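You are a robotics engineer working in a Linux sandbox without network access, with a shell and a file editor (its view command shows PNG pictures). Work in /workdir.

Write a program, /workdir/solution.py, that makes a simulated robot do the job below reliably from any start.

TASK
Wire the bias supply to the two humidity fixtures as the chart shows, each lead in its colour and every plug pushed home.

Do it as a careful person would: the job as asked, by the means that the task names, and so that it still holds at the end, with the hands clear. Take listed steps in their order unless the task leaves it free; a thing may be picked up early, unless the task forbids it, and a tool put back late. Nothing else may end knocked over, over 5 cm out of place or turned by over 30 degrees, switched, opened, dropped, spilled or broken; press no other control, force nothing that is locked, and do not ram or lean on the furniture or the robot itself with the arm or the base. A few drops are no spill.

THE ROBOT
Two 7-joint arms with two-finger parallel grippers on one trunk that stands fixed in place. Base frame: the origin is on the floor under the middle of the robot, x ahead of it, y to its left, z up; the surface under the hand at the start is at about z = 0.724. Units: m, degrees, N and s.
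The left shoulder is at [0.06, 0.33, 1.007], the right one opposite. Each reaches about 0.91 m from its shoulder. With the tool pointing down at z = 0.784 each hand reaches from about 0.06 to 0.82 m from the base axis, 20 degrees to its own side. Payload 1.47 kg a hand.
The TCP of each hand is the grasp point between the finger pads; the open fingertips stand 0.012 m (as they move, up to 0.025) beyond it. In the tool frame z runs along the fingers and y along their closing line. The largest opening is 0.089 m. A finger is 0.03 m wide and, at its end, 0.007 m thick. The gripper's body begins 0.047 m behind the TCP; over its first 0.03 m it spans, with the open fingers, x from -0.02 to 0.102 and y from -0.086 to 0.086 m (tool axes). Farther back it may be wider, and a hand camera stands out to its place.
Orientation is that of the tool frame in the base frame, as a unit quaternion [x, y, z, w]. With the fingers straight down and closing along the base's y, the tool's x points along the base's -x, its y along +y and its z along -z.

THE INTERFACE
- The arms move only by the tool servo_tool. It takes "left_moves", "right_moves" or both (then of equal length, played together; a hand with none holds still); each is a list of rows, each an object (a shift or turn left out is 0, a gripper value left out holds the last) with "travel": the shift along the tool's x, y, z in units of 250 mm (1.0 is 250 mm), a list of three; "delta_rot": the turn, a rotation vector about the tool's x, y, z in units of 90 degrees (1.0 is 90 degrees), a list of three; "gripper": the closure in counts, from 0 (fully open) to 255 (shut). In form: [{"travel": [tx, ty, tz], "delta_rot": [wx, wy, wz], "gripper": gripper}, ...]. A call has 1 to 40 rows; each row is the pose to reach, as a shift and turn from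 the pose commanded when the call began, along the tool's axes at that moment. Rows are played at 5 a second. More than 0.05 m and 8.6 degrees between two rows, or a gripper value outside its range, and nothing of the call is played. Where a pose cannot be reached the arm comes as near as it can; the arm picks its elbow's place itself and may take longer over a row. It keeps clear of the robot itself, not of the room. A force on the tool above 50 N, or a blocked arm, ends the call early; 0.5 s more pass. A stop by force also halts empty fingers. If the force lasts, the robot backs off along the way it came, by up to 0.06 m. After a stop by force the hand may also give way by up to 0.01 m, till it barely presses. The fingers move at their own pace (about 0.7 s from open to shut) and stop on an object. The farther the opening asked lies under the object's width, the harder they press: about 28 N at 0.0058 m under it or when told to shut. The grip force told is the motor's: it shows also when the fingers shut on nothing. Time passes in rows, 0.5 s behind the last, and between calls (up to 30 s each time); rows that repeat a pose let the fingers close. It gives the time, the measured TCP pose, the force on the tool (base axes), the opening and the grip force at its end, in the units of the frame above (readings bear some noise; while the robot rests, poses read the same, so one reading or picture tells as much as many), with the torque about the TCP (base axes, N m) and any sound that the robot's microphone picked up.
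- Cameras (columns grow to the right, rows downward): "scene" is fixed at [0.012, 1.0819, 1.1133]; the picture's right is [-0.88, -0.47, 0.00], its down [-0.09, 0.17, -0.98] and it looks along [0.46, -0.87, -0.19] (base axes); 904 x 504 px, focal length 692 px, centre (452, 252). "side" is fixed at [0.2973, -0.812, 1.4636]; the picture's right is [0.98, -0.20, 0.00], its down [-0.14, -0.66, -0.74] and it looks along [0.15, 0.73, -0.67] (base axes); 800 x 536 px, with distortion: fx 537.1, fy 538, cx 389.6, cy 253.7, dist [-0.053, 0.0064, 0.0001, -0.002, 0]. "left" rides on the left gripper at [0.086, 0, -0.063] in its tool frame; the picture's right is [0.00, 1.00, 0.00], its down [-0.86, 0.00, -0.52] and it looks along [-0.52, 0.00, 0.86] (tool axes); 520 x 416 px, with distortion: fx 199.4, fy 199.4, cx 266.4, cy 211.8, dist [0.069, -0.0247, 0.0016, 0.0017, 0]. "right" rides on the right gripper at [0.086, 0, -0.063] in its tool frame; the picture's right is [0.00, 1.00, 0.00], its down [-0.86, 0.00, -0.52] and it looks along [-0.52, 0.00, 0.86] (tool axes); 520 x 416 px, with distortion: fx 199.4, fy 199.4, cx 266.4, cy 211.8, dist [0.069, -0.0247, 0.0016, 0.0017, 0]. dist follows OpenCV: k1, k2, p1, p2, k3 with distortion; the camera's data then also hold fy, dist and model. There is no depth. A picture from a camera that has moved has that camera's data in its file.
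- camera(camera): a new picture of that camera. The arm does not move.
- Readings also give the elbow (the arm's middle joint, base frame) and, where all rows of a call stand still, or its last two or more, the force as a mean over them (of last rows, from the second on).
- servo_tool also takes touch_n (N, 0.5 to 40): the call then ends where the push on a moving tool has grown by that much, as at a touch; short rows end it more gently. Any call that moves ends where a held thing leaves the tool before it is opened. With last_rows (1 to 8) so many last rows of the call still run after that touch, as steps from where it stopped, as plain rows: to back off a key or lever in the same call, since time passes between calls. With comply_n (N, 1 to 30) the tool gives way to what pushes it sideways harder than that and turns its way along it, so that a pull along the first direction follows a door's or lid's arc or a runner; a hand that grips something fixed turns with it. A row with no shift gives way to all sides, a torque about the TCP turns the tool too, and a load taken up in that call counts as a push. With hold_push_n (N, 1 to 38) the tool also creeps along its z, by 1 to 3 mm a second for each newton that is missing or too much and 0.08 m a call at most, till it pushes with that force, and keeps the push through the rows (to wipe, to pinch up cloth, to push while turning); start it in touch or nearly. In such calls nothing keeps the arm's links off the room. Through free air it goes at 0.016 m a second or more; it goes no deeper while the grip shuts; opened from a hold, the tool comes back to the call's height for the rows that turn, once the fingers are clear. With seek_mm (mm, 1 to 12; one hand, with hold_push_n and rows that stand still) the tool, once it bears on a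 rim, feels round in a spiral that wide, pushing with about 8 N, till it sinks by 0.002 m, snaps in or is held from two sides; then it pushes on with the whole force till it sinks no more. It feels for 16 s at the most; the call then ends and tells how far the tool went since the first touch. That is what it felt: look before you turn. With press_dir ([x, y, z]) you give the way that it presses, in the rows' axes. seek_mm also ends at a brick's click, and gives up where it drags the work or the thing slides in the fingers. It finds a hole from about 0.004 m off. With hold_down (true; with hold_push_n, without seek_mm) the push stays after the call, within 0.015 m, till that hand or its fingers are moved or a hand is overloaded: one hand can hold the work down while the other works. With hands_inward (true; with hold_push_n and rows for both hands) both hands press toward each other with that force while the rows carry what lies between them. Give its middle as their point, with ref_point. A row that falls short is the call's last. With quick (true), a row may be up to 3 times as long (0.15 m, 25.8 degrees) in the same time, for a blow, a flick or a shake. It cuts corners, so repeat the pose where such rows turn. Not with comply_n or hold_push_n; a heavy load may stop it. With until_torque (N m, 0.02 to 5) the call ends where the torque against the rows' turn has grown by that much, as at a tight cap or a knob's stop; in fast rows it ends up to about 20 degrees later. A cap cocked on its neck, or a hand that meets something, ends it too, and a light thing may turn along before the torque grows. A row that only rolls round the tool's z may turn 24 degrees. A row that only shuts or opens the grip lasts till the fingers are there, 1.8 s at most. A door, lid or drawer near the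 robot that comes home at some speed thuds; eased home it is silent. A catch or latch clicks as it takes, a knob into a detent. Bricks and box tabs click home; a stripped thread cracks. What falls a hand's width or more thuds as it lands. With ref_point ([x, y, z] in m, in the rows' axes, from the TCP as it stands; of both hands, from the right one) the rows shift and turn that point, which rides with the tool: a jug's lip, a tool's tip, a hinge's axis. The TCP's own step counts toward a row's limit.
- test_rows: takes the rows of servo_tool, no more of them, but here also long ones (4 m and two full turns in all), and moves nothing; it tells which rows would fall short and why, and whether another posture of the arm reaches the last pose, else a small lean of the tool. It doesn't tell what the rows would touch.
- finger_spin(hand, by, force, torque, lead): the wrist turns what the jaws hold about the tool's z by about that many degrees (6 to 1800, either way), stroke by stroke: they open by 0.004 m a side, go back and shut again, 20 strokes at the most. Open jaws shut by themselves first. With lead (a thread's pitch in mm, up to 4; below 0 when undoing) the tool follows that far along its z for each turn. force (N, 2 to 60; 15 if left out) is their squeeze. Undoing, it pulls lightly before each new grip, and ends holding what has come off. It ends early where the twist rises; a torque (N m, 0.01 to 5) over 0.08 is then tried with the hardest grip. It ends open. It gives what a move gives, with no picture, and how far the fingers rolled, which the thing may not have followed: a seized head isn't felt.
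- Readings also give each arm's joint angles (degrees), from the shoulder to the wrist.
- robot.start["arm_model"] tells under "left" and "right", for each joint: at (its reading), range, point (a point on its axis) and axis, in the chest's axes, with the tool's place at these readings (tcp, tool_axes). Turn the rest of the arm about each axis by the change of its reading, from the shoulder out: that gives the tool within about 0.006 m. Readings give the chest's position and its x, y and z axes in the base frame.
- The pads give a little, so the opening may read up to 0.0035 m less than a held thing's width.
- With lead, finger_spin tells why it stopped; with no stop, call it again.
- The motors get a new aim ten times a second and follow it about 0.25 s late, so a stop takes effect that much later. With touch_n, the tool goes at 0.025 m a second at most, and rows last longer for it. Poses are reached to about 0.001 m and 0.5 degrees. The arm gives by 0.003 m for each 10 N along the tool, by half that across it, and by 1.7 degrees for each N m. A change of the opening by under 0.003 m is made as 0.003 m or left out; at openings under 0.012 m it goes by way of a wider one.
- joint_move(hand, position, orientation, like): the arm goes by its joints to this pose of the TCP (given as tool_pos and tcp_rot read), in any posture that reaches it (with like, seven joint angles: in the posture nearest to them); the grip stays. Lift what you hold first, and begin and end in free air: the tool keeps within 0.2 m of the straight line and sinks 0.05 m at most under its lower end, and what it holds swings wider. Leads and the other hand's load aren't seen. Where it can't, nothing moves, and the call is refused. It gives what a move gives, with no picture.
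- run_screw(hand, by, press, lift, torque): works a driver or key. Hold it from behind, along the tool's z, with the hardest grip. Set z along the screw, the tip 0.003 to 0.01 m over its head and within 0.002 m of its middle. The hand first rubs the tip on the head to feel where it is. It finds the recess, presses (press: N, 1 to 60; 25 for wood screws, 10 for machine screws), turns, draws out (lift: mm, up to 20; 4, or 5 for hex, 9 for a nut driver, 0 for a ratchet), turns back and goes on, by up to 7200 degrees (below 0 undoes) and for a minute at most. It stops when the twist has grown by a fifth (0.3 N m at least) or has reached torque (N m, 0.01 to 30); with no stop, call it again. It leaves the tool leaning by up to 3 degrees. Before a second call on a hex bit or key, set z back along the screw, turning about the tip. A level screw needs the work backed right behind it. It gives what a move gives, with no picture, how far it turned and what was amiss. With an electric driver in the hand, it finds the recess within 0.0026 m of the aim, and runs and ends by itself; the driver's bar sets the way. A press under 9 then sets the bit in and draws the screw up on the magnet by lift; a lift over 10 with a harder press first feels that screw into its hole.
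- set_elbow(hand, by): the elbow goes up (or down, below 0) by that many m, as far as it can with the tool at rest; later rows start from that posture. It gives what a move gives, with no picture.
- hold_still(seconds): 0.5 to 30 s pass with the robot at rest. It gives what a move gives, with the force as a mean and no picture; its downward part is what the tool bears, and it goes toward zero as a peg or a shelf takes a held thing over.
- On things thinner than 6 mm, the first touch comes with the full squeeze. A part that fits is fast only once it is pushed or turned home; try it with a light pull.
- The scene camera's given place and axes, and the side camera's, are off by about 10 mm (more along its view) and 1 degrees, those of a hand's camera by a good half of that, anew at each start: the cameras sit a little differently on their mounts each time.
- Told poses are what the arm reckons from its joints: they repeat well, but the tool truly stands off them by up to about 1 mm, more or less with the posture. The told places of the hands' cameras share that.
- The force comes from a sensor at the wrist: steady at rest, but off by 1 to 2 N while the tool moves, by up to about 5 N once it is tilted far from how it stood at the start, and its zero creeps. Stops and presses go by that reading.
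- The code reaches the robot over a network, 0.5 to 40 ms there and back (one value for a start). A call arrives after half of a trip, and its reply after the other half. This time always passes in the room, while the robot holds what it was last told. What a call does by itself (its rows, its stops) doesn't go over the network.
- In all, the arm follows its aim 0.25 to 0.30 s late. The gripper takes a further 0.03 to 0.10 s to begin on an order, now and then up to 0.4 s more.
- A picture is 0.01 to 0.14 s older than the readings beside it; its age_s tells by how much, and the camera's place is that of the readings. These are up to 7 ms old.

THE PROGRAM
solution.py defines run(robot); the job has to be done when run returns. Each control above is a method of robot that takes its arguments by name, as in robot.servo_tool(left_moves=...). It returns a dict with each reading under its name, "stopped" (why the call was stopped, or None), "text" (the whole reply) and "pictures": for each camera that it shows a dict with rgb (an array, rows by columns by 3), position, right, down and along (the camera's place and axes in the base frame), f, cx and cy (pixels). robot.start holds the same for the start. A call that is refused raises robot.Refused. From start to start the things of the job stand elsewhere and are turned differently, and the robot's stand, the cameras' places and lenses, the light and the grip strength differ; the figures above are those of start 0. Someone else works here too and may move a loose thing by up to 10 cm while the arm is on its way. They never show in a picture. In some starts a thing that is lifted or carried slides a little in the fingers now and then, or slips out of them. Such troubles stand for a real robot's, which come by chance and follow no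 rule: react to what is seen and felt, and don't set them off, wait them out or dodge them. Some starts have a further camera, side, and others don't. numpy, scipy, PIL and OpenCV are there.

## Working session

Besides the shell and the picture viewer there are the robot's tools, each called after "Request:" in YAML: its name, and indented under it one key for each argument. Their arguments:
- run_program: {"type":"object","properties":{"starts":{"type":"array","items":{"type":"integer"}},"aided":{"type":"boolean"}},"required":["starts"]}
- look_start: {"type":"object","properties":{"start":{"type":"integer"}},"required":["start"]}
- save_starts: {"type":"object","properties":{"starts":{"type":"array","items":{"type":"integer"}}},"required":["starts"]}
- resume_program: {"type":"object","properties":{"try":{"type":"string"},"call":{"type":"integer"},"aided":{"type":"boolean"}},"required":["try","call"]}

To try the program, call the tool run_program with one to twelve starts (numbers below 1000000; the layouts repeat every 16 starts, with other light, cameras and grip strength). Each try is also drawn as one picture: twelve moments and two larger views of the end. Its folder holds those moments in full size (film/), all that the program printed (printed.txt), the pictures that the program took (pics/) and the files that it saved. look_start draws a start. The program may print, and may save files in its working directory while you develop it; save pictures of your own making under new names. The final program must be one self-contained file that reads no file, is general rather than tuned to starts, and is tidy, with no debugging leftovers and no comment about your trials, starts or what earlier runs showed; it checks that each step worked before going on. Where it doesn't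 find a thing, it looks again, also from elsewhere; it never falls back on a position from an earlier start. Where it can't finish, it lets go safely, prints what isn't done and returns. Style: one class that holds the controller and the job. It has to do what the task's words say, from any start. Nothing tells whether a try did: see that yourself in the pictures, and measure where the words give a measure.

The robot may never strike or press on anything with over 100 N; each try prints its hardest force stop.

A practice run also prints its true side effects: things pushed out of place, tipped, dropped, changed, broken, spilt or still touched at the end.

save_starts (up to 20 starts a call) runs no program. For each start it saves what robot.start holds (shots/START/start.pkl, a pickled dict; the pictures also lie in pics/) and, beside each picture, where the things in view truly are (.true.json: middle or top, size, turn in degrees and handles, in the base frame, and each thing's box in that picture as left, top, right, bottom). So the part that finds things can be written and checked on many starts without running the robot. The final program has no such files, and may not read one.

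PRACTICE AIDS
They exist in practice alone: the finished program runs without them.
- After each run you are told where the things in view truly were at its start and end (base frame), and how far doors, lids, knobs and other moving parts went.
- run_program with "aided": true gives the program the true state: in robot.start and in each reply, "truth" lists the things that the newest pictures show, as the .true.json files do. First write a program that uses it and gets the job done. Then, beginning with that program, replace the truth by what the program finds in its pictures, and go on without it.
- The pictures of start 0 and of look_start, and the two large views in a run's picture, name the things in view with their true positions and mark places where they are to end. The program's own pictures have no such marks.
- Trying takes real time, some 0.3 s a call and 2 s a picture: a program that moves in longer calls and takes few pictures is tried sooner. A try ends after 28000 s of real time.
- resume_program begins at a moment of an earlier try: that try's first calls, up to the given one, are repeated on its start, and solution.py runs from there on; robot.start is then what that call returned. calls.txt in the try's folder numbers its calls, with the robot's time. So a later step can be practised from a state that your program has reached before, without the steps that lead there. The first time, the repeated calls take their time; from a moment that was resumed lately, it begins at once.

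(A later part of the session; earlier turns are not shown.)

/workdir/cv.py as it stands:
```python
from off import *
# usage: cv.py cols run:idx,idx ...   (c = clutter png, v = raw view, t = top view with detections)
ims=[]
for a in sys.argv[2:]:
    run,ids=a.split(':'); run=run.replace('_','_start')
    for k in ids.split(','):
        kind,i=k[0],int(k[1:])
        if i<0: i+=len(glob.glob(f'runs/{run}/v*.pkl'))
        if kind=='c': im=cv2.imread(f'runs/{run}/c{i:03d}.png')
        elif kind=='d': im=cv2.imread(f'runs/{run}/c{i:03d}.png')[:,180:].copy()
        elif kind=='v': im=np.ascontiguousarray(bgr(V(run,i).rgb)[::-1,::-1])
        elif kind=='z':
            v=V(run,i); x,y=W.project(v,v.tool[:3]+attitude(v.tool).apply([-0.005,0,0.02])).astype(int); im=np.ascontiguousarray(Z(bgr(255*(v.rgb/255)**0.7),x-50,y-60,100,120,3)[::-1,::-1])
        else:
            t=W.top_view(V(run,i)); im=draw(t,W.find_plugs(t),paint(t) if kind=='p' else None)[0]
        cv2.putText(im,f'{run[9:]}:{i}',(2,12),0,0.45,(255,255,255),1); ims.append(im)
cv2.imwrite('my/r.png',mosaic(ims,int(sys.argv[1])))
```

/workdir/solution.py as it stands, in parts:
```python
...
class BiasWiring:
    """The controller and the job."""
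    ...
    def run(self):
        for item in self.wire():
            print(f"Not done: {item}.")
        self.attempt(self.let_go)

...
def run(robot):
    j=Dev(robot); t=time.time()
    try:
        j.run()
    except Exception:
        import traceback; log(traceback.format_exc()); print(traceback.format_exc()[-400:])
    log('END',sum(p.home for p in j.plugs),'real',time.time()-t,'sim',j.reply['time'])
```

Request:
run_program:
  starts: [226,233,208]

```text
start 226: the program ran to its end; ended at 762 s after 445 calls; force stops 0; side effects: none; picture: runs/022_start226/film.png
truly, at the start (base frame, m): red test lead middle [0.376, 0.308, 0.715]; red banana plug middle [0.497, 0.308, 0.718], turned -103.0 degrees; red banana plug middle [0.484, 0.254, 0.718], turned -104.0 degrees; black test lead middle [0.325, 0.092, 0.715]; black banana plug middle [0.449, 0.121, 0.718], turned -89.0 degrees; black banana plug middle [0.45, 0.065, 0.718], turned -89.0 degrees; yellow test lead middle [0.278, 0.186, 0.715]; yellow banana plug middle [0.399, 0.212, 0.718], turned -91.0 degrees; yellow banana plug middle [0.399, 0.156, 0.718], turned -91.0 degrees; blue test lead middle [0.358, -0.046, 0.715]; blue banana plug middle [0.472, -0.005, 0.718], turned -84.0 degrees; blue banana plug middle [0.479, -0.061, 0.718], turned -84.0 degrees; yellow test lead middle [0.313, -0.355, 0.715]; yellow banana plug middle [0.418, -0.291, 0.718], turned -73.0 degrees; yellow banana plug middle [0.431, -0.347, 0.718], turned -72.0 degrees; blue test lead middle [0.396, -0.296, 0.715]
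truly, at the end (base frame, m): red test lead middle [0.436, 0.146, 0.736]; red banana plug middle [0.533, 0.252, 0.754], turned -85.0 degrees; red banana plug middle [0.551, 0.059, 0.754], turned -85.0 degrees; black test lead middle [0.434, 0.11, 0.73]; black banana plug middle [0.537, 0.216, 0.754], turned -85.0 degrees; black banana plug middle [0.554, 0.024, 0.754], turned -85.0 degrees; yellow test lead middle [0.458, 0.043, 0.735]; yellow banana plug middle [0.54, 0.18, 0.754], turned -85.0 degrees; yellow banana plug middle [0.564, -0.084, 0.754], turned -75.0 degrees; blue test lead middle [0.464, 0.004, 0.734]; blue banana plug middle [0.543, 0.144, 0.754], turned -85.0 degrees; blue banana plug middle [0.567, -0.12, 0.754], turned -85.0 degrees; yellow test lead middle [0.48, -0.154, 0.74]; yellow banana plug middle [0.557, -0.012, 0.754], turned -84.0 degrees; yellow banana plug middle [0.582, -0.276, 0.754], turned -80.0 degrees; blue test lead middle [0.473, -0.188, 0.733]

start 233: the program ran to its end; ended at 848 s after 512 calls; force stops 0; side effects: none; picture: runs/022_start233/film.png
truly, at the start (base frame, m): red test lead middle [0.529, 0.209, 0.731]; red banana plug middle [0.628, 0.279, 0.735], turned -68.0 degrees; red banana plug middle [0.649, 0.227, 0.735], turned -68.0 degrees; black test lead middle [0.37, 0.005, 0.732]; black banana plug middle [0.511, 0.031, 0.735], turned -88.0 degrees; black banana plug middle [0.471, -0.015, 0.735], turned -75.0 degrees; yellow test lead middle [0.431, 0.211, 0.732]; yellow banana plug middle [0.538, 0.148, 0.735], turned -131.0 degrees; yellow banana plug middle [0.499, 0.108, 0.735], turned -134.0 degrees; blue test lead middle [0.366, -0.054, 0.732]; blue banana plug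 middle [0.486, -0.067, 0.735], turned -108.0 degrees; blue banana plug middle [0.468, -0.119, 0.735], turned -110.0 degrees; yellow test lead middle [0.247, -0.337, 0.731]; yellow banana plug middle [0.356, -0.283, 0.735], turned -77.0 degrees; yellow banana plug middle [0.368, -0.338, 0.735], turned -77.0 degrees; blue test lead middle [0.345, -0.275, 0.734]
truly, at the end (base frame, m): red test lead middle [0.505, 0.081, 0.752]; red banana plug middle [0.626, 0.161, 0.771], turned -99.0 degrees; red banana plug middle [0.596, -0.03, 0.771], turned -99.0 degrees; black test lead middle [0.494, 0.049, 0.748]; black banana plug middle [0.62, 0.125, 0.771], turned -99.0 degrees; black banana plug middle [0.591, -0.065, 0.771], turned -99.0 degrees; yellow test lead middle [0.5, -0.027, 0.749]; yellow banana plug middle [0.615, 0.09, 0.771], turned -99.0 degrees; yellow banana plug middle [0.574, -0.172, 0.771], turned -99.0 degrees; blue test lead middle [0.5, -0.06, 0.75]; blue banana plug middle [0.609, 0.054, 0.771], turned -99.0 degrees; blue banana plug middle [0.568, -0.207, 0.771], turned -99.0 degrees; yellow test lead middle [0.476, -0.218, 0.75]; yellow banana plug middle [0.585, -0.101, 0.771], turned -99.0 degrees; yellow banana plug middle [0.544, -0.363, 0.771], turned -99.0 degrees; blue test lead middle [0.464, -0.257, 0.75]

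start 208: the program ran to its end; ended at 1212 s after 656 calls; force stops 0; side effects: none; picture: runs/022_start208/film.png
truly, at the start (base frame, m): red test lead middle [0.512, 0.209, 0.719]; red banana plug middle [0.586, 0.306, 0.722], turned -51.0 degrees; red banana plug middle [0.621, 0.262, 0.722], turned -51.0 degrees; black test lead middle [0.489, 0.106, 0.719]; black banana plug middle [0.618, 0.098, 0.722], turned -99.0 degrees; black banana plug middle [0.597, 0.046, 0.722], turned -106.0 degrees; yellow test lead middle [0.469, 0.144, 0.721]; yellow banana plug middle [0.582, 0.188, 0.722], turned -74.0 degrees; yellow banana plug middle [0.593, 0.15, 0.722], turned -79.0 degrees; blue test lead middle [0.515, -0.031, 0.719]; blue banana plug middle [0.63, 0.009, 0.722], turned -85.0 degrees; blue banana plug middle [0.635, -0.047, 0.722], turned -85.0 degrees; yellow test lead middle [0.593, -0.377, 0.719]; yellow banana plug middle [0.692, -0.308, 0.722], turned -69.0 degrees; yellow banana plug middle [0.712, -0.361, 0.722], turned -69.0 degrees; blue test lead middle [0.507, -0.265, 0.719]
truly, at the end (base frame, m): red test lead middle [0.583, 0.137, 0.744]; red banana plug middle [0.677, 0.248, 0.758], turned -82.0 degrees; red banana plug middle [0.703, 0.057, 0.758], turned -82.0 degrees; black test lead middle [0.591, 0.086, 0.741]; black banana plug middle [0.682, 0.212, 0.758], turned -82.0 degrees; black banana plug middle [0.708, 0.021, 0.758], turned -82.0 degrees; yellow test lead middle [0.637, 0.039, 0.74]; yellow banana plug middle [0.722, -0.086, 0.758], turned -11.0 degrees; yellow banana plug middle [0.687, 0.176, 0.758], turned 98.0 degrees; blue test lead middle [0.619, -0.005, 0.738]; blue banana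 plug middle [0.691, 0.141, 0.758], turned -84.0 degrees; blue banana plug middle [0.727, -0.122, 0.758], turned -83.0 degrees; yellow test lead middle [0.64, -0.159, 0.742]; yellow banana plug middle [0.713, -0.015, 0.758], turned -83.0 degrees; yellow banana plug middle [0.748, -0.277, 0.758], turned -83.0 degrees; blue test lead middle [0.636, -0.195, 0.737]
```

```bash
cd /workdir; python sm.py 022 | cut -c1-330; cat runs/022_*/printed.txt; grep -n "passed its limit\|blocked" runs/022_*/log.txt | cut -c1-300; grep -h " 23.0 .*gap 2" runs/022_*/log.txt | grep -v stopped | cut -c1-150
```

```text
== 022_start208
yel>A3 S25:5(-103,252,20)c12 pull LOST:A3:31 S31:A3(-121,296,60)c34 nopull S32:5(-240,257,100)c24 missed stuck PUTDOWN LOST:A3:40 S41:5(-184,217,-2)c15 pull LOST:A3:47 S48:5(-181,221,-10)c19 pull LOST:A3:54 S54:A3(-121,296,60)c23 nopull S55:5(-219,174,-26)c33 pull S56:5(-223,188,-28)c12 home LOST:A3:62 S62:A3(-121,296,60)c28 HOI
END 16 real 1703.245 1212.0 pulls 8 grip 27 outs 1
== 022_start226
yel>3 S40:3(-116,-149,-2)c10 pull S41:B1(-167,-271,-24)c0 stuck PUTDOWN S43:3(-189,-113,32)c0 home S44:B1(-209,-217,-136)c0 home True
END 16 real 1103.205 761.8 pulls 6 grip 28 outs 0
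== 022_start233
yel>3 S23:B1(-189,-213,22)c89 nopull S24:3(-210,-161,22)c0 home S26:B1(-264,-171,-102)c52 pull S27:B1(-228,-121,-98)c0 home True
blu>A4 S34:6(-123,18,-10)c0 pull S35:6(-139,35,-2)c0 home S36:A4(-107,80,6)c790 pull S37:A4(-176,24,10)c1285 pull S38:A4(-196,5,12)c1234 HOIST <#311 pop> home S39:A4(-194,77,56)c0 home True
bla>A2 LOST:A2:50 S50:A2(-108,172,12)c244 pull S51:2(-184,50,-6)c0 home S52:A2(-171,189,76)c0 home True
END 16 real 1133.668 848.3 pulls 10 grip 28 outs 0
```

```bash
cd /workdir; ls runs | tail -4; python sm.py 022 | sed -n 2p | cut -c300-900; python cv.py 5 022_208:c25,c31,c32,c41,c48,c55,c56,c62
```

```text
021_start240
022_start208
022_start226
022_start233
3:62 S62:A3(-121,296,60)c28 HOIST <#349 pop> home LOST:A3:69 S69:A3(-147,127,70)c0 HOIST <#389 pop> home S70:A3(-225,145,152)c0 home True
```

View /workdir/my/r.png

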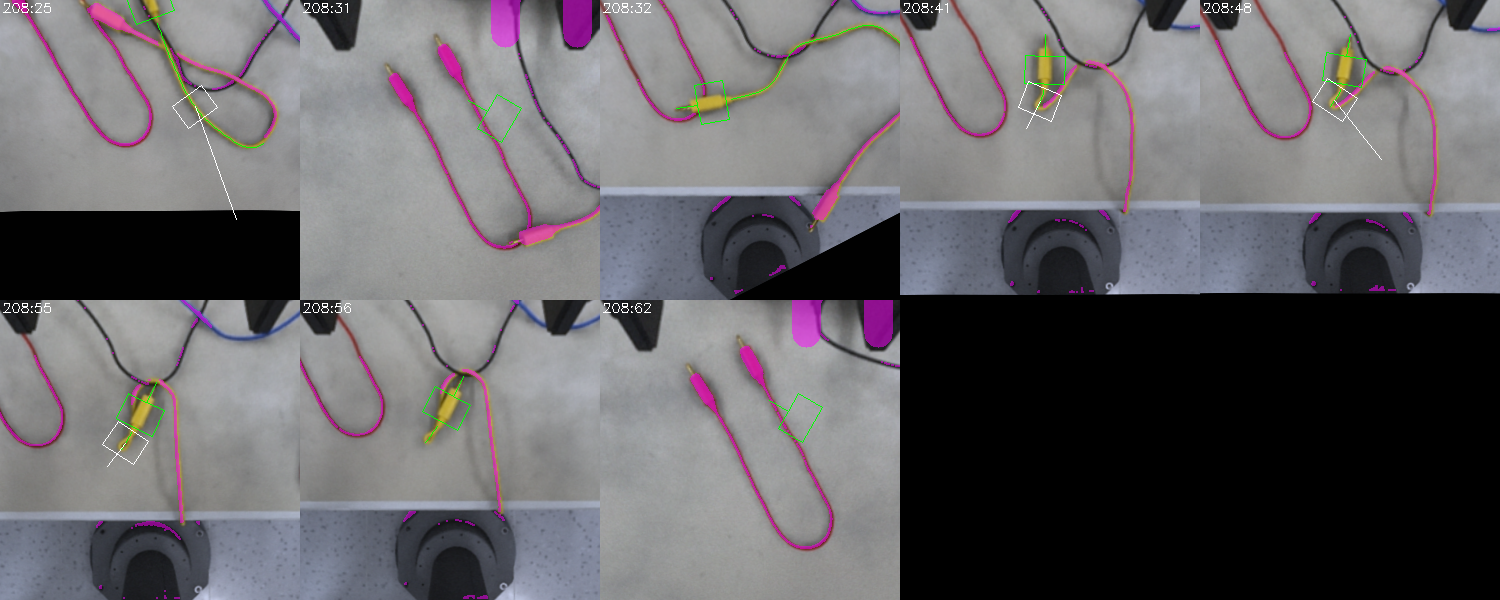

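```bash
cd /workdir && cat > final.sh <<'E'
cd /workdir; { cat src/[a-z]_*.py; printf '\n\ndef run(robot):\n    BiasWiring(robot).run()\n'; } > solution.py; python -m py_compile solution.py
E
sh final.sh; cp solution.py final_v23.py; wc -l solution.py; tail -12 solution.py; grep -nE "open\(|pickle|import (os|sys|time)|print\(|truth" solution.py; grep -c "^class " solution.py; awk 'length>100' solution.py; grep -nE " +$" solution.py | head -3
```

```text
1185 solution.py
                break
        return [f"the {plug.colour} plug for jack {JACKS[plug.jack]}"
                for plug in self.plugs if not plug.home]

    def run(self):
        for item in self.wire():
            print(f"Not done: {item}.")
        self.attempt(self.let_go)


def run(robot):
    BiasWiring(robot).run()
1149:            print(f"A move was refused: {refusal}")
1180:            print(f"Not done: {item}.")
1
```

Request:
run_program:
  starts: [1024,2049,3074,4099,5124,6149,7174,8199,9224,10249,11274,12299]

```text
start 1024: the program ran to its end; ended at 796 s after 455 calls; force stops 0; side effects: none; picture: runs/023_start1024/film.png
truly, at the start (base frame, m): red test lead middle [0.512, 0.209, 0.716]; red banana plug middle [0.586, 0.306, 0.72], turned -51.0 degrees; red banana plug middle [0.621, 0.262, 0.72], turned -51.0 degrees; black test lead middle [0.489, 0.106, 0.717]; black banana plug middle [0.618, 0.098, 0.72], turned -99.0 degrees; black banana plug middle [0.597, 0.046, 0.72], turned -106.0 degrees; yellow test lead middle [0.469, 0.144, 0.718]; yellow banana plug middle [0.582, 0.188, 0.72], turned -74.0 degrees; yellow banana plug middle [0.593, 0.15, 0.72], turned -79.0 degrees; blue test lead middle [0.515, -0.031, 0.716]; blue banana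 plug middle [0.63, 0.009, 0.72], turned -85.0 degrees; blue banana plug middle [0.635, -0.047, 0.72], turned -85.0 degrees; yellow test lead middle [0.593, -0.377, 0.716]; yellow banana plug middle [0.692, -0.308, 0.72], turned -69.0 degrees; yellow banana plug middle [0.712, -0.361, 0.72], turned -69.0 degrees; blue test lead middle [0.507, -0.265, 0.716]
truly, at the end (base frame, m): red test lead middle [0.584, 0.137, 0.74]; red banana plug middle [0.677, 0.248, 0.756], turned -82.0 degrees; red banana plug middle [0.703, 0.056, 0.756], turned -82.0 degrees; black test lead middle [0.596, 0.088, 0.738]; black banana plug middle [0.682, 0.212, 0.756], turned -82.0 degrees; black banana plug middle [0.708, 0.021, 0.755], turned -82.0 degrees; yellow test lead middle [0.644, 0.047, 0.749]; yellow banana plug middle [0.722, -0.086, 0.755], turned 98.0 degrees; yellow banana plug middle [0.687, 0.176, 0.756], turned 98.0 degrees; blue test lead middle [0.619, -0.003, 0.734]; blue banana plug middle [0.692, 0.141, 0.756], turned -82.0 degrees; blue banana plug middle [0.727, -0.122, 0.756], turned -83.0 degrees; yellow test lead middle [0.67, -0.154, 0.751]; yellow banana plug middle [0.713, -0.015, 0.755], turned -82.0 degrees; yellow banana plug middle [0.748, -0.277, 0.756], turned -83.0 degrees; blue test lead middle [0.637, -0.197, 0.734]
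A move was refused: it found no way there; nothing moved

start 2049: the program ran to its end; ended at 691 s after 417 calls; force stops 0; side effects: none; picture: runs/023_start2049/film.png
truly, at the start (base frame, m): red test lead middle [0.388, 0.206, 0.726]; red banana plug middle [0.465, 0.3, 0.73], turned -52.0 degrees; red banana plug middle [0.498, 0.255, 0.73], turned -53.0 degrees; black test lead middle [0.429, -0.008, 0.726]; black banana plug middle [0.522, 0.067, 0.73], turned -76.0 degrees; black banana plug middle [0.557, 0.022, 0.73], turned -61.0 degrees; yellow test lead middle [0.316, 0.108, 0.726]; yellow banana plug middle [0.43, 0.157, 0.73], turned -73.0 degrees; yellow banana plug middle [0.438, 0.109, 0.73], turned -81.0 degrees; blue test lead middle [0.418, -0.05, 0.728]; blue banana plug middle [0.539, -0.042, 0.73], turned -96.0 degrees; blue banana plug middle [0.53, -0.089, 0.73], turned -98.0 degrees; yellow test lead middle [0.405, -0.395, 0.726]; yellow banana plug middle [0.507, -0.331, 0.73], turned -72.0 degrees; yellow banana plug middle [0.525, -0.385, 0.73], turned -72.0 degrees; blue test lead middle [0.42, -0.244, 0.726]
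truly, at the end (base frame, m): red test lead middle [0.487, 0.115, 0.747]; red banana plug middle [0.589, 0.217, 0.766], turned -87.0 degrees; red banana plug middle [0.599, 0.024, 0.766], turned -87.0 degrees; black test lead middle [0.483, 0.078, 0.742]; black banana plug middle [0.591, 0.181, 0.766], turned -87.0 degrees; black banana plug middle [0.601, -0.011, 0.766], turned -87.0 degrees; yellow test lead middle [0.504, 0.008, 0.746]; yellow banana plug middle [0.593, 0.145, 0.766], turned -87.0 degrees; yellow banana plug middle [0.606, -0.119, 0.766], turned -87.0 degrees; blue test lead middle [0.51, -0.029, 0.744]; blue banana plug middle [0.594, 0.109, 0.766], turned -86.0 degrees; blue banana plug middle [0.608, -0.155, 0.766], turned -87.0 degrees; yellow test lead middle [0.518, -0.185, 0.748]; yellow banana plug middle [0.603, -0.048, 0.766], turned -87.0 degrees; yellow banana plug middle [0.616, -0.312, 0.766], turned -87.0 degrees; blue test lead middle [0.512, -0.22, 0.744]

start 3074: the program ran to its end; ended at 721 s after 443 calls; force stops 0; side effects: none; picture: runs/023_start3074/film.png
truly, at the start (base frame, m): red test lead middle [0.376, 0.308, 0.723]; red banana plug middle [0.497, 0.308, 0.726], turned -103.0 degrees; red banana plug middle [0.484, 0.254, 0.726], turned -104.0 degrees; black test lead middle [0.325, 0.092, 0.722]; black banana plug middle [0.449, 0.121, 0.726], turned -89.0 degrees; black banana plug middle [0.45, 0.065, 0.726], turned -89.0 degrees; yellow test lead middle [0.278, 0.186, 0.722]; yellow banana plug middle [0.399, 0.212, 0.726], turned -91.0 degrees; yellow banana plug middle [0.399, 0.156, 0.726], turned -91.0 degrees; blue test lead middle [0.358, -0.046, 0.723]; blue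 banana plug middle [0.472, -0.005, 0.726], turned -84.0 degrees; blue banana plug middle [0.479, -0.061, 0.726], turned -84.0 degrees; yellow test lead middle [0.313, -0.355, 0.723]; yellow banana plug middle [0.418, -0.291, 0.726], turned -73.0 degrees; yellow banana plug middle [0.431, -0.347, 0.726], turned -72.0 degrees; blue test lead middle [0.396, -0.296, 0.722]
truly, at the end (base frame, m): red test lead middle [0.436, 0.145, 0.743]; red banana plug middle [0.534, 0.252, 0.762], turned -85.0 degrees; red banana plug middle [0.551, 0.059, 0.762], turned -85.0 degrees; black test lead middle [0.434, 0.109, 0.738]; black banana plug middle [0.537, 0.216, 0.762], turned -85.0 degrees; black banana plug middle [0.554, 0.024, 0.762], turned -85.0 degrees; yellow test lead middle [0.457, 0.039, 0.742]; yellow banana plug middle [0.54, 0.18, 0.762], turned -85.0 degrees; yellow banana plug middle [0.564, -0.084, 0.762], turned -85.0 degrees; blue test lead middle [0.465, 0.004, 0.741]; blue banana plug middle [0.543, 0.144, 0.762], turned -85.0 degrees; blue banana plug middle [0.567, -0.12, 0.762], turned -85.0 degrees; yellow test lead middle [0.48, -0.152, 0.741]; yellow banana plug middle [0.558, -0.012, 0.762], turned -84.0 degrees; yellow banana plug middle [0.582, -0.276, 0.762], turned -85.0 degrees; blue test lead middle [0.473, -0.189, 0.741]

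start 4099: the program ran to its end; ended at 842 s after 513 calls; force stops 1, the hardest at 50 N; side effects: none; picture: runs/023_start4099/film.png
truly, at the start (base frame, m): red test lead middle [0.389, 0.303, 0.717]; red banana plug middle [0.498, 0.355, 0.72], turned -78.0 degrees; red banana plug middle [0.51, 0.3, 0.72], turned -78.0 degrees; black test lead middle [0.322, 0.011, 0.718]; black banana plug middle [0.431, 0.085, 0.72], turned -68.0 degrees; black banana plug middle [0.441, 0.03, 0.72], turned -69.0 degrees; yellow test lead middle [0.279, 0.117, 0.717]; yellow banana plug middle [0.387, 0.178, 0.72], turned -73.0 degrees; yellow banana plug middle [0.403, 0.125, 0.72], turned -73.0 degrees; blue test lead middle [0.339, -0.055, 0.718]; blue banana plug middle [0.447, -0.018, 0.72], turned -84.0 degrees; blue banana plug middle [0.465, -0.069, 0.72], turned -84.0 degrees; yellow test lead middle [0.321, -0.294, 0.717]; yellow banana plug middle [0.441, -0.301, 0.72], turned -106.0 degrees; yellow banana plug middle [0.426, -0.355, 0.72], turned -106.0 degrees; blue test lead middle [0.428, -0.283, 0.718]
truly, at the end (base frame, m): red test lead middle [0.438, 0.137, 0.734]; red banana plug middle [0.534, 0.243, 0.756], turned -84.0 degrees; red banana plug middle [0.552, 0.051, 0.756], turned -85.0 degrees; black test lead middle [0.434, 0.099, 0.734]; black banana plug middle [0.538, 0.207, 0.757], turned -85.0 degrees; black banana plug middle [0.556, 0.015, 0.756], turned -85.0 degrees; yellow test lead middle [0.46, 0.028, 0.736]; yellow banana plug middle [0.541, 0.171, 0.756], turned -84.0 degrees; yellow banana plug middle [0.566, -0.092, 0.756], turned -85.0 degrees; blue test lead middle [0.466, -0.005, 0.736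]; blue banana plug middle [0.544, 0.135, 0.756], turned -84.0 degrees; blue banana plug middle [0.569, -0.128, 0.756], turned -85.0 degrees; yellow test lead middle [0.481, -0.161, 0.738]; yellow banana plug middle [0.559, -0.021, 0.756], turned -84.0 degrees; yellow banana plug middle [0.584, -0.285, 0.756], turned -85.0 degrees; blue test lead middle [0.5, -0.193, 0.748]

start 5124: the program ran to its end; ended at 978 s after 540 calls; force stops 0; side effects: none; picture: runs/023_start5124/film.png
truly, at the start (base frame, m): red test lead middle [0.346, 0.328, 0.724]; red banana plug middle [0.467, 0.316, 0.727], turned -109.0 degrees; red banana plug middle [0.449, 0.263, 0.727], turned -109.0 degrees; black test lead middle [0.397, 0.03, 0.724]; black banana plug middle [0.502, 0.1, 0.727], turned -69.0 degrees; black banana plug middle [0.523, 0.048, 0.727], turned -69.0 degrees; yellow test lead middle [0.354, 0.174, 0.724]; yellow banana plug middle [0.476, 0.196, 0.727], turned -92.0 degrees; yellow banana plug middle [0.474, 0.14, 0.727], turned -93.0 degrees; blue test lead middle [0.458, -0.045, 0.724]; blue banana plug middle [0.569, 0.005, 0.727], turned -79.0 degrees; blue banana plug middle [0.579, -0.05, 0.727], turned -79.0 degrees; yellow test lead middle [0.419, -0.385, 0.724]; yellow banana plug middle [0.511, -0.307, 0.727], turned -62.0 degrees; yellow banana plug middle [0.535, -0.357, 0.727], turned -58.0 degrees; blue test lead middle [0.51, -0.362, 0.724]
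truly, at the end (base frame, m): red test lead middle [0.509, 0.143, 0.745]; red banana plug middle [0.603, 0.246, 0.763], turned -83.0 degrees; red banana plug middle [0.626, 0.054, 0.763], turned -83.0 degrees; black test lead middle [0.508, 0.1, 0.739]; black banana plug middle [0.607, 0.21, 0.763], turned -83.0 degrees; black banana plug middle [0.631, 0.018, 0.763], turned -83.0 degrees; yellow test lead middle [0.534, 0.031, 0.743]; yellow banana plug middle [0.612, 0.174, 0.763], turned -83.0 degrees; yellow banana plug middle [0.644, -0.089, 0.763], turned -83.0 degrees; blue test lead middle [0.542, -0.004, 0.741]; blue banana plug middle [0.616, 0.138, 0.763], turned -83.0 degrees; blue banana plug middle [0.649, -0.124, 0.763], turned -83.0 degrees; yellow test lead middle [0.562, -0.16, 0.744]; yellow banana plug middle [0.635, -0.017, 0.763], turned -83.0 degrees; yellow banana plug middle [0.668, -0.28, 0.763], turned -83.0 degrees; blue test lead middle [0.557, -0.198, 0.741]

start 6149: the program ran to its end; ended at 906 s after 524 calls; force stops 0; side effects: none; picture: runs/023_start6149/film.png
truly, at the start (base frame, m): red test lead middle [0.461, 0.24, 0.728]; red banana plug middle [0.582, 0.23, 0.731], turned -108.0 degrees; red banana plug middle [0.565, 0.177, 0.731], turned -108.0 degrees; black test lead middle [0.498, 0.057, 0.728]; black banana plug middle [0.622, 0.084, 0.731], turned -91.0 degrees; black banana plug middle [0.621, 0.028, 0.731], turned -91.0 degrees; yellow test lead middle [0.549, 0.21, 0.729]; yellow banana plug middle [0.673, 0.208, 0.731], turned -108.0 degrees; yellow banana plug middle [0.656, 0.155, 0.731], turned -108.0 degrees; blue test lead middle [0.519, -0.025, 0.728]; blue banana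 plug middle [0.64, -0.026, 0.731], turned -104.0 degrees; blue banana plug middle [0.626, -0.08, 0.731], turned -104.0 degrees; yellow test lead middle [0.414, -0.298, 0.728]; yellow banana plug middle [0.535, -0.299, 0.731], turned -104.0 degrees; yellow banana plug middle [0.521, -0.354, 0.731], turned -104.0 degrees; blue test lead middle [0.421, -0.195, 0.728]
truly, at the end (base frame, m): red test lead middle [0.6, 0.135, 0.748]; red banana plug middle [0.722, 0.21, 0.767], turned -100.0 degrees; red banana plug middle [0.687, 0.02, 0.767], turned -100.0 degrees; black test lead middle [0.589, 0.102, 0.742]; black banana plug middle [0.715, 0.175, 0.767], turned -100.0 degrees; black banana plug middle [0.681, -0.015, 0.767], turned -100.0 degrees; yellow test lead middle [0.591, 0.023, 0.746]; yellow banana plug middle [0.709, 0.139, 0.767], turned -100.0 degrees; yellow banana plug middle [0.662, -0.122, 0.767], turned -100.0 degrees; blue test lead middle [0.589, -0.011, 0.746]; blue banana plug middle [0.703, 0.104, 0.767], turned -100.0 degrees; blue banana plug middle [0.656, -0.157, 0.767], turned -101.0 degrees; yellow test lead middle [0.561, -0.166, 0.751]; yellow banana plug middle [0.675, -0.051, 0.767], turned -100.0 degrees; yellow banana plug middle [0.628, -0.311, 0.767], turned -101.0 degrees; blue test lead middle [0.546, -0.199, 0.746]

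start 7174: the program ran to its end; ended at 879 s after 524 calls; force stops 0; side effects: none; picture: runs/023_start7174/film.png
truly, at the start (base frame, m): red test lead middle [0.484, 0.283, 0.713]; red banana plug middle [0.6, 0.249, 0.716], turned -120.0 degrees; red banana plug middle [0.573, 0.201, 0.716], turned -120.0 degrees; black test lead middle [0.409, 0.048, 0.713]; black banana plug middle [0.536, 0.032, 0.717], turned -109.0 degrees; black banana plug middle [0.517, -0.02, 0.716], turned -109.0 degrees; yellow test lead middle [0.474, 0.079, 0.714]; yellow banana plug middle [0.592, 0.116, 0.716], turned -85.0 degrees; yellow banana plug middle [0.597, 0.061, 0.716], turned -85.0 degrees; blue test lead middle [0.44, -0.053, 0.713]; blue banana plug middle [0.56, -0.068, 0.716], turned -111.0 degrees; blue banana plug middle [0.54, -0.121, 0.716], turned -111.0 degrees; yellow test lead middle [0.302, -0.341, 0.713]; yellow banana plug middle [0.422, -0.36, 0.716], turned -113.0 degrees; yellow banana plug middle [0.4, -0.412, 0.716], turned -113.0 degrees; blue test lead middle [0.338, -0.242, 0.713]
truly, at the end (base frame, m): red test lead middle [0.537, 0.075, 0.731]; red banana plug middle [0.662, 0.146, 0.752], turned -103.0 degrees; red banana plug middle [0.619, -0.042, 0.752], turned -103.0 degrees; black test lead middle [0.524, 0.038, 0.727]; black banana plug middle [0.654, 0.111, 0.752], turned -103.0 degrees; black banana plug middle [0.611, -0.077, 0.752], turned -103.0 degrees; yellow test lead middle [0.534, -0.038, 0.743]; yellow banana plug middle [0.646, 0.076, 0.752], turned 77.0 degrees; yellow banana plug middle [0.587, -0.183, 0.752], turned 77.0 degrees; blue test lead middle [0.52, -0.067, 0.73]; blue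 banana plug middle [0.638, 0.041, 0.752], turned -103.0 degrees; blue banana plug middle [0.579, -0.218, 0.752], turned -103.0 degrees; yellow test lead middle [0.484, -0.221, 0.734]; yellow banana plug middle [0.603, -0.112, 0.752], turned -103.0 degrees; yellow banana plug middle [0.544, -0.371, 0.752], turned -103.0 degrees; blue test lead middle [0.468, -0.255, 0.73]

start 8199: the program ran to its end; ended at 819 s after 459 calls; force stops 0; side effects: none; picture: runs/023_start8199/film.png
truly, at the start (base frame, m): red test lead middle [0.389, 0.204, 0.726]; red banana plug middle [0.504, 0.24, 0.729], turned -86.0 degrees; red banana plug middle [0.508, 0.184, 0.729], turned -86.0 degrees; black test lead middle [0.463, 0.074, 0.726]; black banana plug middle [0.586, 0.043, 0.729], turned -117.0 degrees; black banana plug middle [0.561, -0.007, 0.729], turned -117.0 degrees; yellow test lead middle [0.469, 0.204, 0.73]; yellow banana plug middle [0.576, 0.146, 0.729], turned -132.0 degrees; yellow banana plug middle [0.538, 0.104, 0.729], turned -132.0 degrees; blue test lead middle [0.393, -0.079, 0.726]; blue banana plug middle [0.513, -0.061, 0.729], turned -95.0 degrees; blue banana plug middle [0.508, -0.116, 0.729], turned -95.0 degrees; yellow test lead middle [0.382, -0.34, 0.726]; yellow banana plug middle [0.502, -0.354, 0.729], turned -110.0 degrees; yellow banana plug middle [0.483, -0.406, 0.729], turned -110.0 degrees; blue test lead middle [0.344, -0.226, 0.726]
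truly, at the end (base frame, m): red test lead middle [0.53, 0.089, 0.747]; red banana plug middle [0.652, 0.164, 0.765], turned -100.0 degrees; red banana plug middle [0.617, -0.026, 0.765], turned -101.0 degrees; black test lead middle [0.518, 0.054, 0.741]; black banana plug middle [0.646, 0.129, 0.765], turned -100.0 degrees; black banana plug middle [0.611, -0.061, 0.765], turned -100.0 degrees; yellow test lead middle [0.521, -0.02, 0.745]; yellow banana plug middle [0.639, 0.093, 0.765], turned -100.0 degrees; yellow banana plug middle [0.591, -0.167, 0.765], turned -101.0 degrees; blue test lead middle [0.519, -0.056, 0.745]; blue banana plug middle [0.633, 0.058, 0.765], turned -100.0 degrees; blue banana plug middle [0.585, -0.203, 0.765], turned -101.0 degrees; yellow test lead middle [0.491, -0.21, 0.747]; yellow banana plug middle [0.604, -0.097, 0.765], turned -100.0 degrees; yellow banana plug middle [0.557, -0.357, 0.765], turned -101.0 degrees; blue test lead middle [0.477, -0.243, 0.742]

start 9224: the program ran to its end; ended at 810 s after 467 calls; force stops 0; side effects: none; picture: runs/023_start9224/film.png
truly, at the start (base frame, m): red test lead middle [0.612, 0.275, 0.725]; red banana plug middle [0.732, 0.261, 0.728], turned -110.0 degrees; red banana plug middle [0.713, 0.209, 0.728], turned -110.0 degrees; black test lead middle [0.437, 0.046, 0.725]; black banana plug middle [0.559, 0.006, 0.728], turned -123.0 degrees; black banana plug middle [0.528, -0.041, 0.728], turned -123.0 degrees; yellow test lead middle [0.398, 0.139, 0.725]; yellow banana plug middle [0.517, 0.107, 0.728], turned -118.0 degrees; yellow banana plug middle [0.491, 0.058, 0.728], turned -118.0 degrees; blue test lead middle [0.404, -0.122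, 0.725]; blue banana plug middle [0.521, -0.088, 0.728], turned -88.0 degrees; blue banana plug middle [0.523, -0.144, 0.728], turned -91.0 degrees; yellow test lead middle [0.286, -0.38, 0.725]; yellow banana plug middle [0.403, -0.351, 0.728], turned -89.0 degrees; yellow banana plug middle [0.404, -0.407, 0.728], turned -89.0 degrees; blue test lead middle [0.327, -0.251, 0.725]
truly, at the end (base frame, m): red test lead middle [0.535, 0.058, 0.743]; red banana plug middle [0.659, 0.133, 0.764], turned -102.0 degrees; red banana plug middle [0.62, -0.056, 0.764], turned -102.0 degrees; black test lead middle [0.522, 0.025, 0.74]; black banana plug middle [0.652, 0.098, 0.764], turned -102.0 degrees; black banana plug middle [0.613, -0.091, 0.764], turned -102.0 degrees; yellow test lead middle [0.525, -0.047, 0.744]; yellow banana plug middle [0.645, 0.063, 0.764], turned -101.0 degrees; yellow banana plug middle [0.591, -0.197, 0.764], turned -102.0 degrees; blue test lead middle [0.52, -0.084, 0.747]; blue banana plug middle [0.637, 0.028, 0.764], turned -102.0 degrees; blue banana plug middle [0.584, -0.232, 0.764], turned -102.0 degrees; yellow test lead middle [0.49, -0.237, 0.745]; yellow banana plug middle [0.605, -0.126, 0.764], turned -102.0 degrees; yellow banana plug middle [0.552, -0.385, 0.764], turned -102.0 degrees; blue test lead middle [0.472, -0.276, 0.742]

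start 10249: the program ran to its end; ended at 920 s after 533 calls; force stops 0; side effects: none; picture: runs/023_start10249/film.png
truly, at the start (base frame, m): red test lead middle [0.587, 0.25, 0.728]; red banana plug middle [0.685, 0.321, 0.731], turned -68.0 degrees; red banana plug middle [0.706, 0.269, 0.731], turned -68.0 degrees; black test lead middle [0.427, 0.047, 0.728]; black banana plug middle [0.568, 0.072, 0.731], turned -88.0 degrees; black banana plug middle [0.528, 0.027, 0.731], turned -75.0 degrees; yellow test lead middle [0.488, 0.253, 0.728]; yellow banana plug middle [0.595, 0.189, 0.731], turned -131.0 degrees; yellow banana plug middle [0.556, 0.15, 0.731], turned -134.0 degrees; blue test lead middle [0.423, -0.012, 0.728]; blue banana plug middle [0.543, -0.026, 0.731], turned -108.0 degrees; blue banana plug middle [0.525, -0.077, 0.731], turned -110.0 degrees; yellow test lead middle [0.304, -0.295, 0.727]; yellow banana plug middle [0.413, -0.241, 0.731], turned -77.0 degrees; yellow banana plug middle [0.425, -0.296, 0.731], turned -77.0 degrees; blue test lead middle [0.402, -0.233, 0.73]
truly, at the end (base frame, m): red test lead middle [0.563, 0.123, 0.748]; red banana plug middle [0.683, 0.203, 0.767], turned -99.0 degrees; red banana plug middle [0.653, 0.012, 0.767], turned -99.0 degrees; black test lead middle [0.552, 0.09, 0.744]; black banana plug middle [0.677, 0.167, 0.767], turned -99.0 degrees; black banana plug middle [0.648, -0.023, 0.767], turned -99.0 degrees; yellow test lead middle [0.557, 0.014, 0.746]; yellow banana plug middle [0.672, 0.132, 0.767], turned -99.0 degrees; yellow banana plug middle [0.631, -0.13, 0.767], turned -99.0 degrees; blue test lead middle [0.557, -0.018, 0.746]; blue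 banana plug middle [0.666, 0.096, 0.767], turned -99.0 degrees; blue banana plug middle [0.626, -0.166, 0.767], turned -99.0 degrees; yellow test lead middle [0.533, -0.176, 0.746]; yellow banana plug middle [0.642, -0.059, 0.767], turned -98.0 degrees; yellow banana plug middle [0.601, -0.321, 0.767], turned -99.0 degrees; blue test lead middle [0.522, -0.215, 0.746]

start 11274: the program ran to its end; ended at 1112 s after 627 calls; force stops 0; side effects: none; picture: runs/023_start11274/film.png
truly, at the start (base frame, m): red test lead middle [0.394, 0.204, 0.719]; red banana plug middle [0.507, 0.247, 0.723], turned -83.0 degrees; red banana plug middle [0.515, 0.191, 0.723], turned -83.0 degrees; black test lead middle [0.42, 0.012, 0.719]; black banana plug middle [0.547, 0.007, 0.723], turned -103.0 degrees; black banana plug middle [0.532, -0.047, 0.723], turned -105.0 degrees; yellow test lead middle [0.41, 0.099, 0.719]; yellow banana plug middle [0.53, 0.134, 0.723], turned -82.0 degrees; yellow banana plug middle [0.53, 0.078, 0.723], turned -91.0 degrees; blue test lead middle [0.346, -0.087, 0.719]; blue banana plug middle [0.467, -0.082, 0.723], turned -101.0 degrees; blue banana plug middle [0.456, -0.137, 0.723], turned -101.0 degrees; yellow test lead middle [0.286, -0.41, 0.719]; yellow banana plug middle [0.401, -0.401, 0.723], turned -99.0 degrees; yellow banana plug middle [0.402, -0.455, 0.723], turned -101.0 degrees; blue test lead middle [0.335, -0.34, 0.719]
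truly, at the end (base frame, m): red test lead middle [0.489, 0.059, 0.74]; red banana plug middle [0.61, 0.138, 0.759], turned -99.0 degrees; red banana plug middle [0.579, -0.053, 0.759], turned -99.0 degrees; black test lead middle [0.477, 0.025, 0.734]; black banana plug middle [0.604, 0.102, 0.758], turned -99.0 degrees; black banana plug middle [0.573, -0.088, 0.758], turned -99.0 degrees; yellow test lead middle [0.482, -0.05, 0.738]; yellow banana plug middle [0.598, 0.067, 0.759], turned -99.0 degrees; yellow banana plug middle [0.556, -0.195, 0.759], turned -99.0 degrees; blue test lead middle [0.481, -0.085, 0.738]; blue banana plug middle [0.591, 0.031, 0.759], turned -99.0 degrees; blue banana plug middle [0.55, -0.23, 0.759], turned -99.0 degrees; yellow test lead middle [0.457, -0.24, 0.741]; yellow banana plug middle [0.567, -0.124, 0.759], turned -99.0 degrees; yellow banana plug middle [0.525, -0.385, 0.759], turned -99.0 degrees; blue test lead middle [0.444, -0.284, 0.736]

start 12299: the program ran to its end; ended at 829 s after 455 calls; force stops 0; side effects: none; picture: runs/023_start12299/film.png
truly, at the start (base frame, m): red test lead middle [0.408, 0.331, 0.717]; red banana plug middle [0.529, 0.322, 0.72], turned -107.0 degrees; red banana plug middle [0.513, 0.269, 0.72], turned -107.0 degrees; black test lead middle [0.445, 0.009, 0.716]; black banana plug middle [0.546, 0.085, 0.72], turned -66.0 degrees; black banana plug middle [0.569, 0.034, 0.72], turned -66.0 degrees; yellow test lead middle [0.432, 0.164, 0.716]; yellow banana plug middle [0.545, 0.214, 0.72], turned -79.0 degrees; yellow banana plug middle [0.556, 0.16, 0.72], turned -79.0 degrees; blue test lead middle [0.493, -0.065, 0.717]; blue banana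 plug middle [0.602, -0.012, 0.72], turned -78.0 degrees; blue banana plug middle [0.614, -0.067, 0.72], turned -78.0 degrees; yellow test lead middle [0.544, -0.38, 0.717]; yellow banana plug middle [0.633, -0.299, 0.72], turned -65.0 degrees; yellow banana plug middle [0.66, -0.349, 0.72], turned -65.0 degrees; blue test lead middle [0.54, -0.221, 0.716]
truly, at the end (base frame, m): red test lead middle [0.555, 0.142, 0.734]; red banana plug middle [0.644, 0.254, 0.756], turned -80.0 degrees; red banana plug middle [0.676, 0.064, 0.756], turned -81.0 degrees; black test lead middle [0.556, 0.098, 0.733]; black banana plug middle [0.65, 0.218, 0.756], turned -80.0 degrees; black banana plug middle [0.682, 0.028, 0.756], turned -81.0 degrees; yellow test lead middle [0.583, 0.037, 0.738]; yellow banana plug middle [0.656, 0.183, 0.756], turned -80.0 degrees; yellow banana plug middle [0.699, -0.078, 0.756], turned -81.0 degrees; blue test lead middle [0.593, 0.002, 0.736]; blue banana plug middle [0.662, 0.147, 0.756], turned -80.0 degrees; blue banana plug middle [0.705, -0.114, 0.756], turned -81.0 degrees; yellow test lead middle [0.619, -0.154, 0.74]; yellow banana plug middle [0.687, -0.007, 0.756], turned -81.0 degrees; yellow banana plug middle [0.731, -0.269, 0.756], turned -81.0 degrees; blue test lead middle [0.616, -0.19, 0.735]
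```

```bash
cd /workdir && ls runs | tail -15 && ls runs/023_start1024 runs/023_start1024/film && ls runs/023_start1024/pics | tail -12 && cat runs/023_start1024/printed.txt && grep -n -i "refus\|joint_move" runs/023_start1024/calls.txt | head -40; wc -l runs/023_start1024/calls.txt; tail -20 runs/023_start1024/calls.txt; cmp solution.py final_v23.py && echo same
```

```text
022_start208
022_start226
022_start233
023_start1024
023_start10249
023_start11274
023_start12299
023_start2049
023_start3074
023_start4099
023_start5124
023_start6149
023_start7174
023_start8199
023_start9224
runs/023_start1024:
calls.txt
film
film.png
pics
printed.txt
solution.py

runs/023_start1024/film:
00_0s.png
01_37s.png
02_61s.png
03_99s.png
04_123s.png
05_174s.png
06_235s.png
07_347s.png
08_432s.png
09_603s.png
10_715s.png
11_796s.png
449_right.json
449_right.png
465_right.json
465_right.png
482_right.json
482_right.png
485_right.json
485_right.png
490_left.json
490_left.png
493_left.json
493_left.png
A move was refused: it found no way there; nothing moved
1:1 3.8 s joint_move
2:2 4.5 s joint_move
3:3 8.9 s joint_move
26:26 34.1 s joint_move
59:59 67.7 s joint_move
113:113 147.3 s joint_move
131:131 179.2 s joint_move
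170:170 263.9 s joint_move
171:171 270.1 s joint_move
176:176 280.8 s joint_move
194:194 309.3 s joint_move
212:212 363.2 s joint_move
246:246 416.1 s joint_move
247:247 423.8 s joint_move
267:267 453.4 s joint_move
268:268 459.5 s joint_move
284:284 487.4 s joint_move
285:285 494.7 s joint_move
358:358 609.3 s joint_move
359:359 616.2 s joint_move
385:385 685.1 s joint_move
386:386 691.2 s joint_move
436:436 770.5 s joint_move
454:454 795.5 s joint_move
454 runs/023_start1024/calls.txt
435 769.6 s servo_tool
436 770.5 s joint_move
437 773.3 s servo_tool
438 774.3 s hold_still
439 774.3 s camera
440 776.7 s servo_tool
441 777.7 s hold_still
442 777.7 s camera
443 779.5 s servo_tool
444 782.0 s servo_tool
445 783.2 s servo_tool
446 784.1 s servo_tool
447 785.0 s servo_tool
448 786.0 s servo_tool
449 786.9 s servo_tool
450 787.7 s servo_tool
451 789.6 s servo_tool
452 792.2 s servo_tool
453 794.7 s servo_tool
454 795.5 s joint_move
same
```

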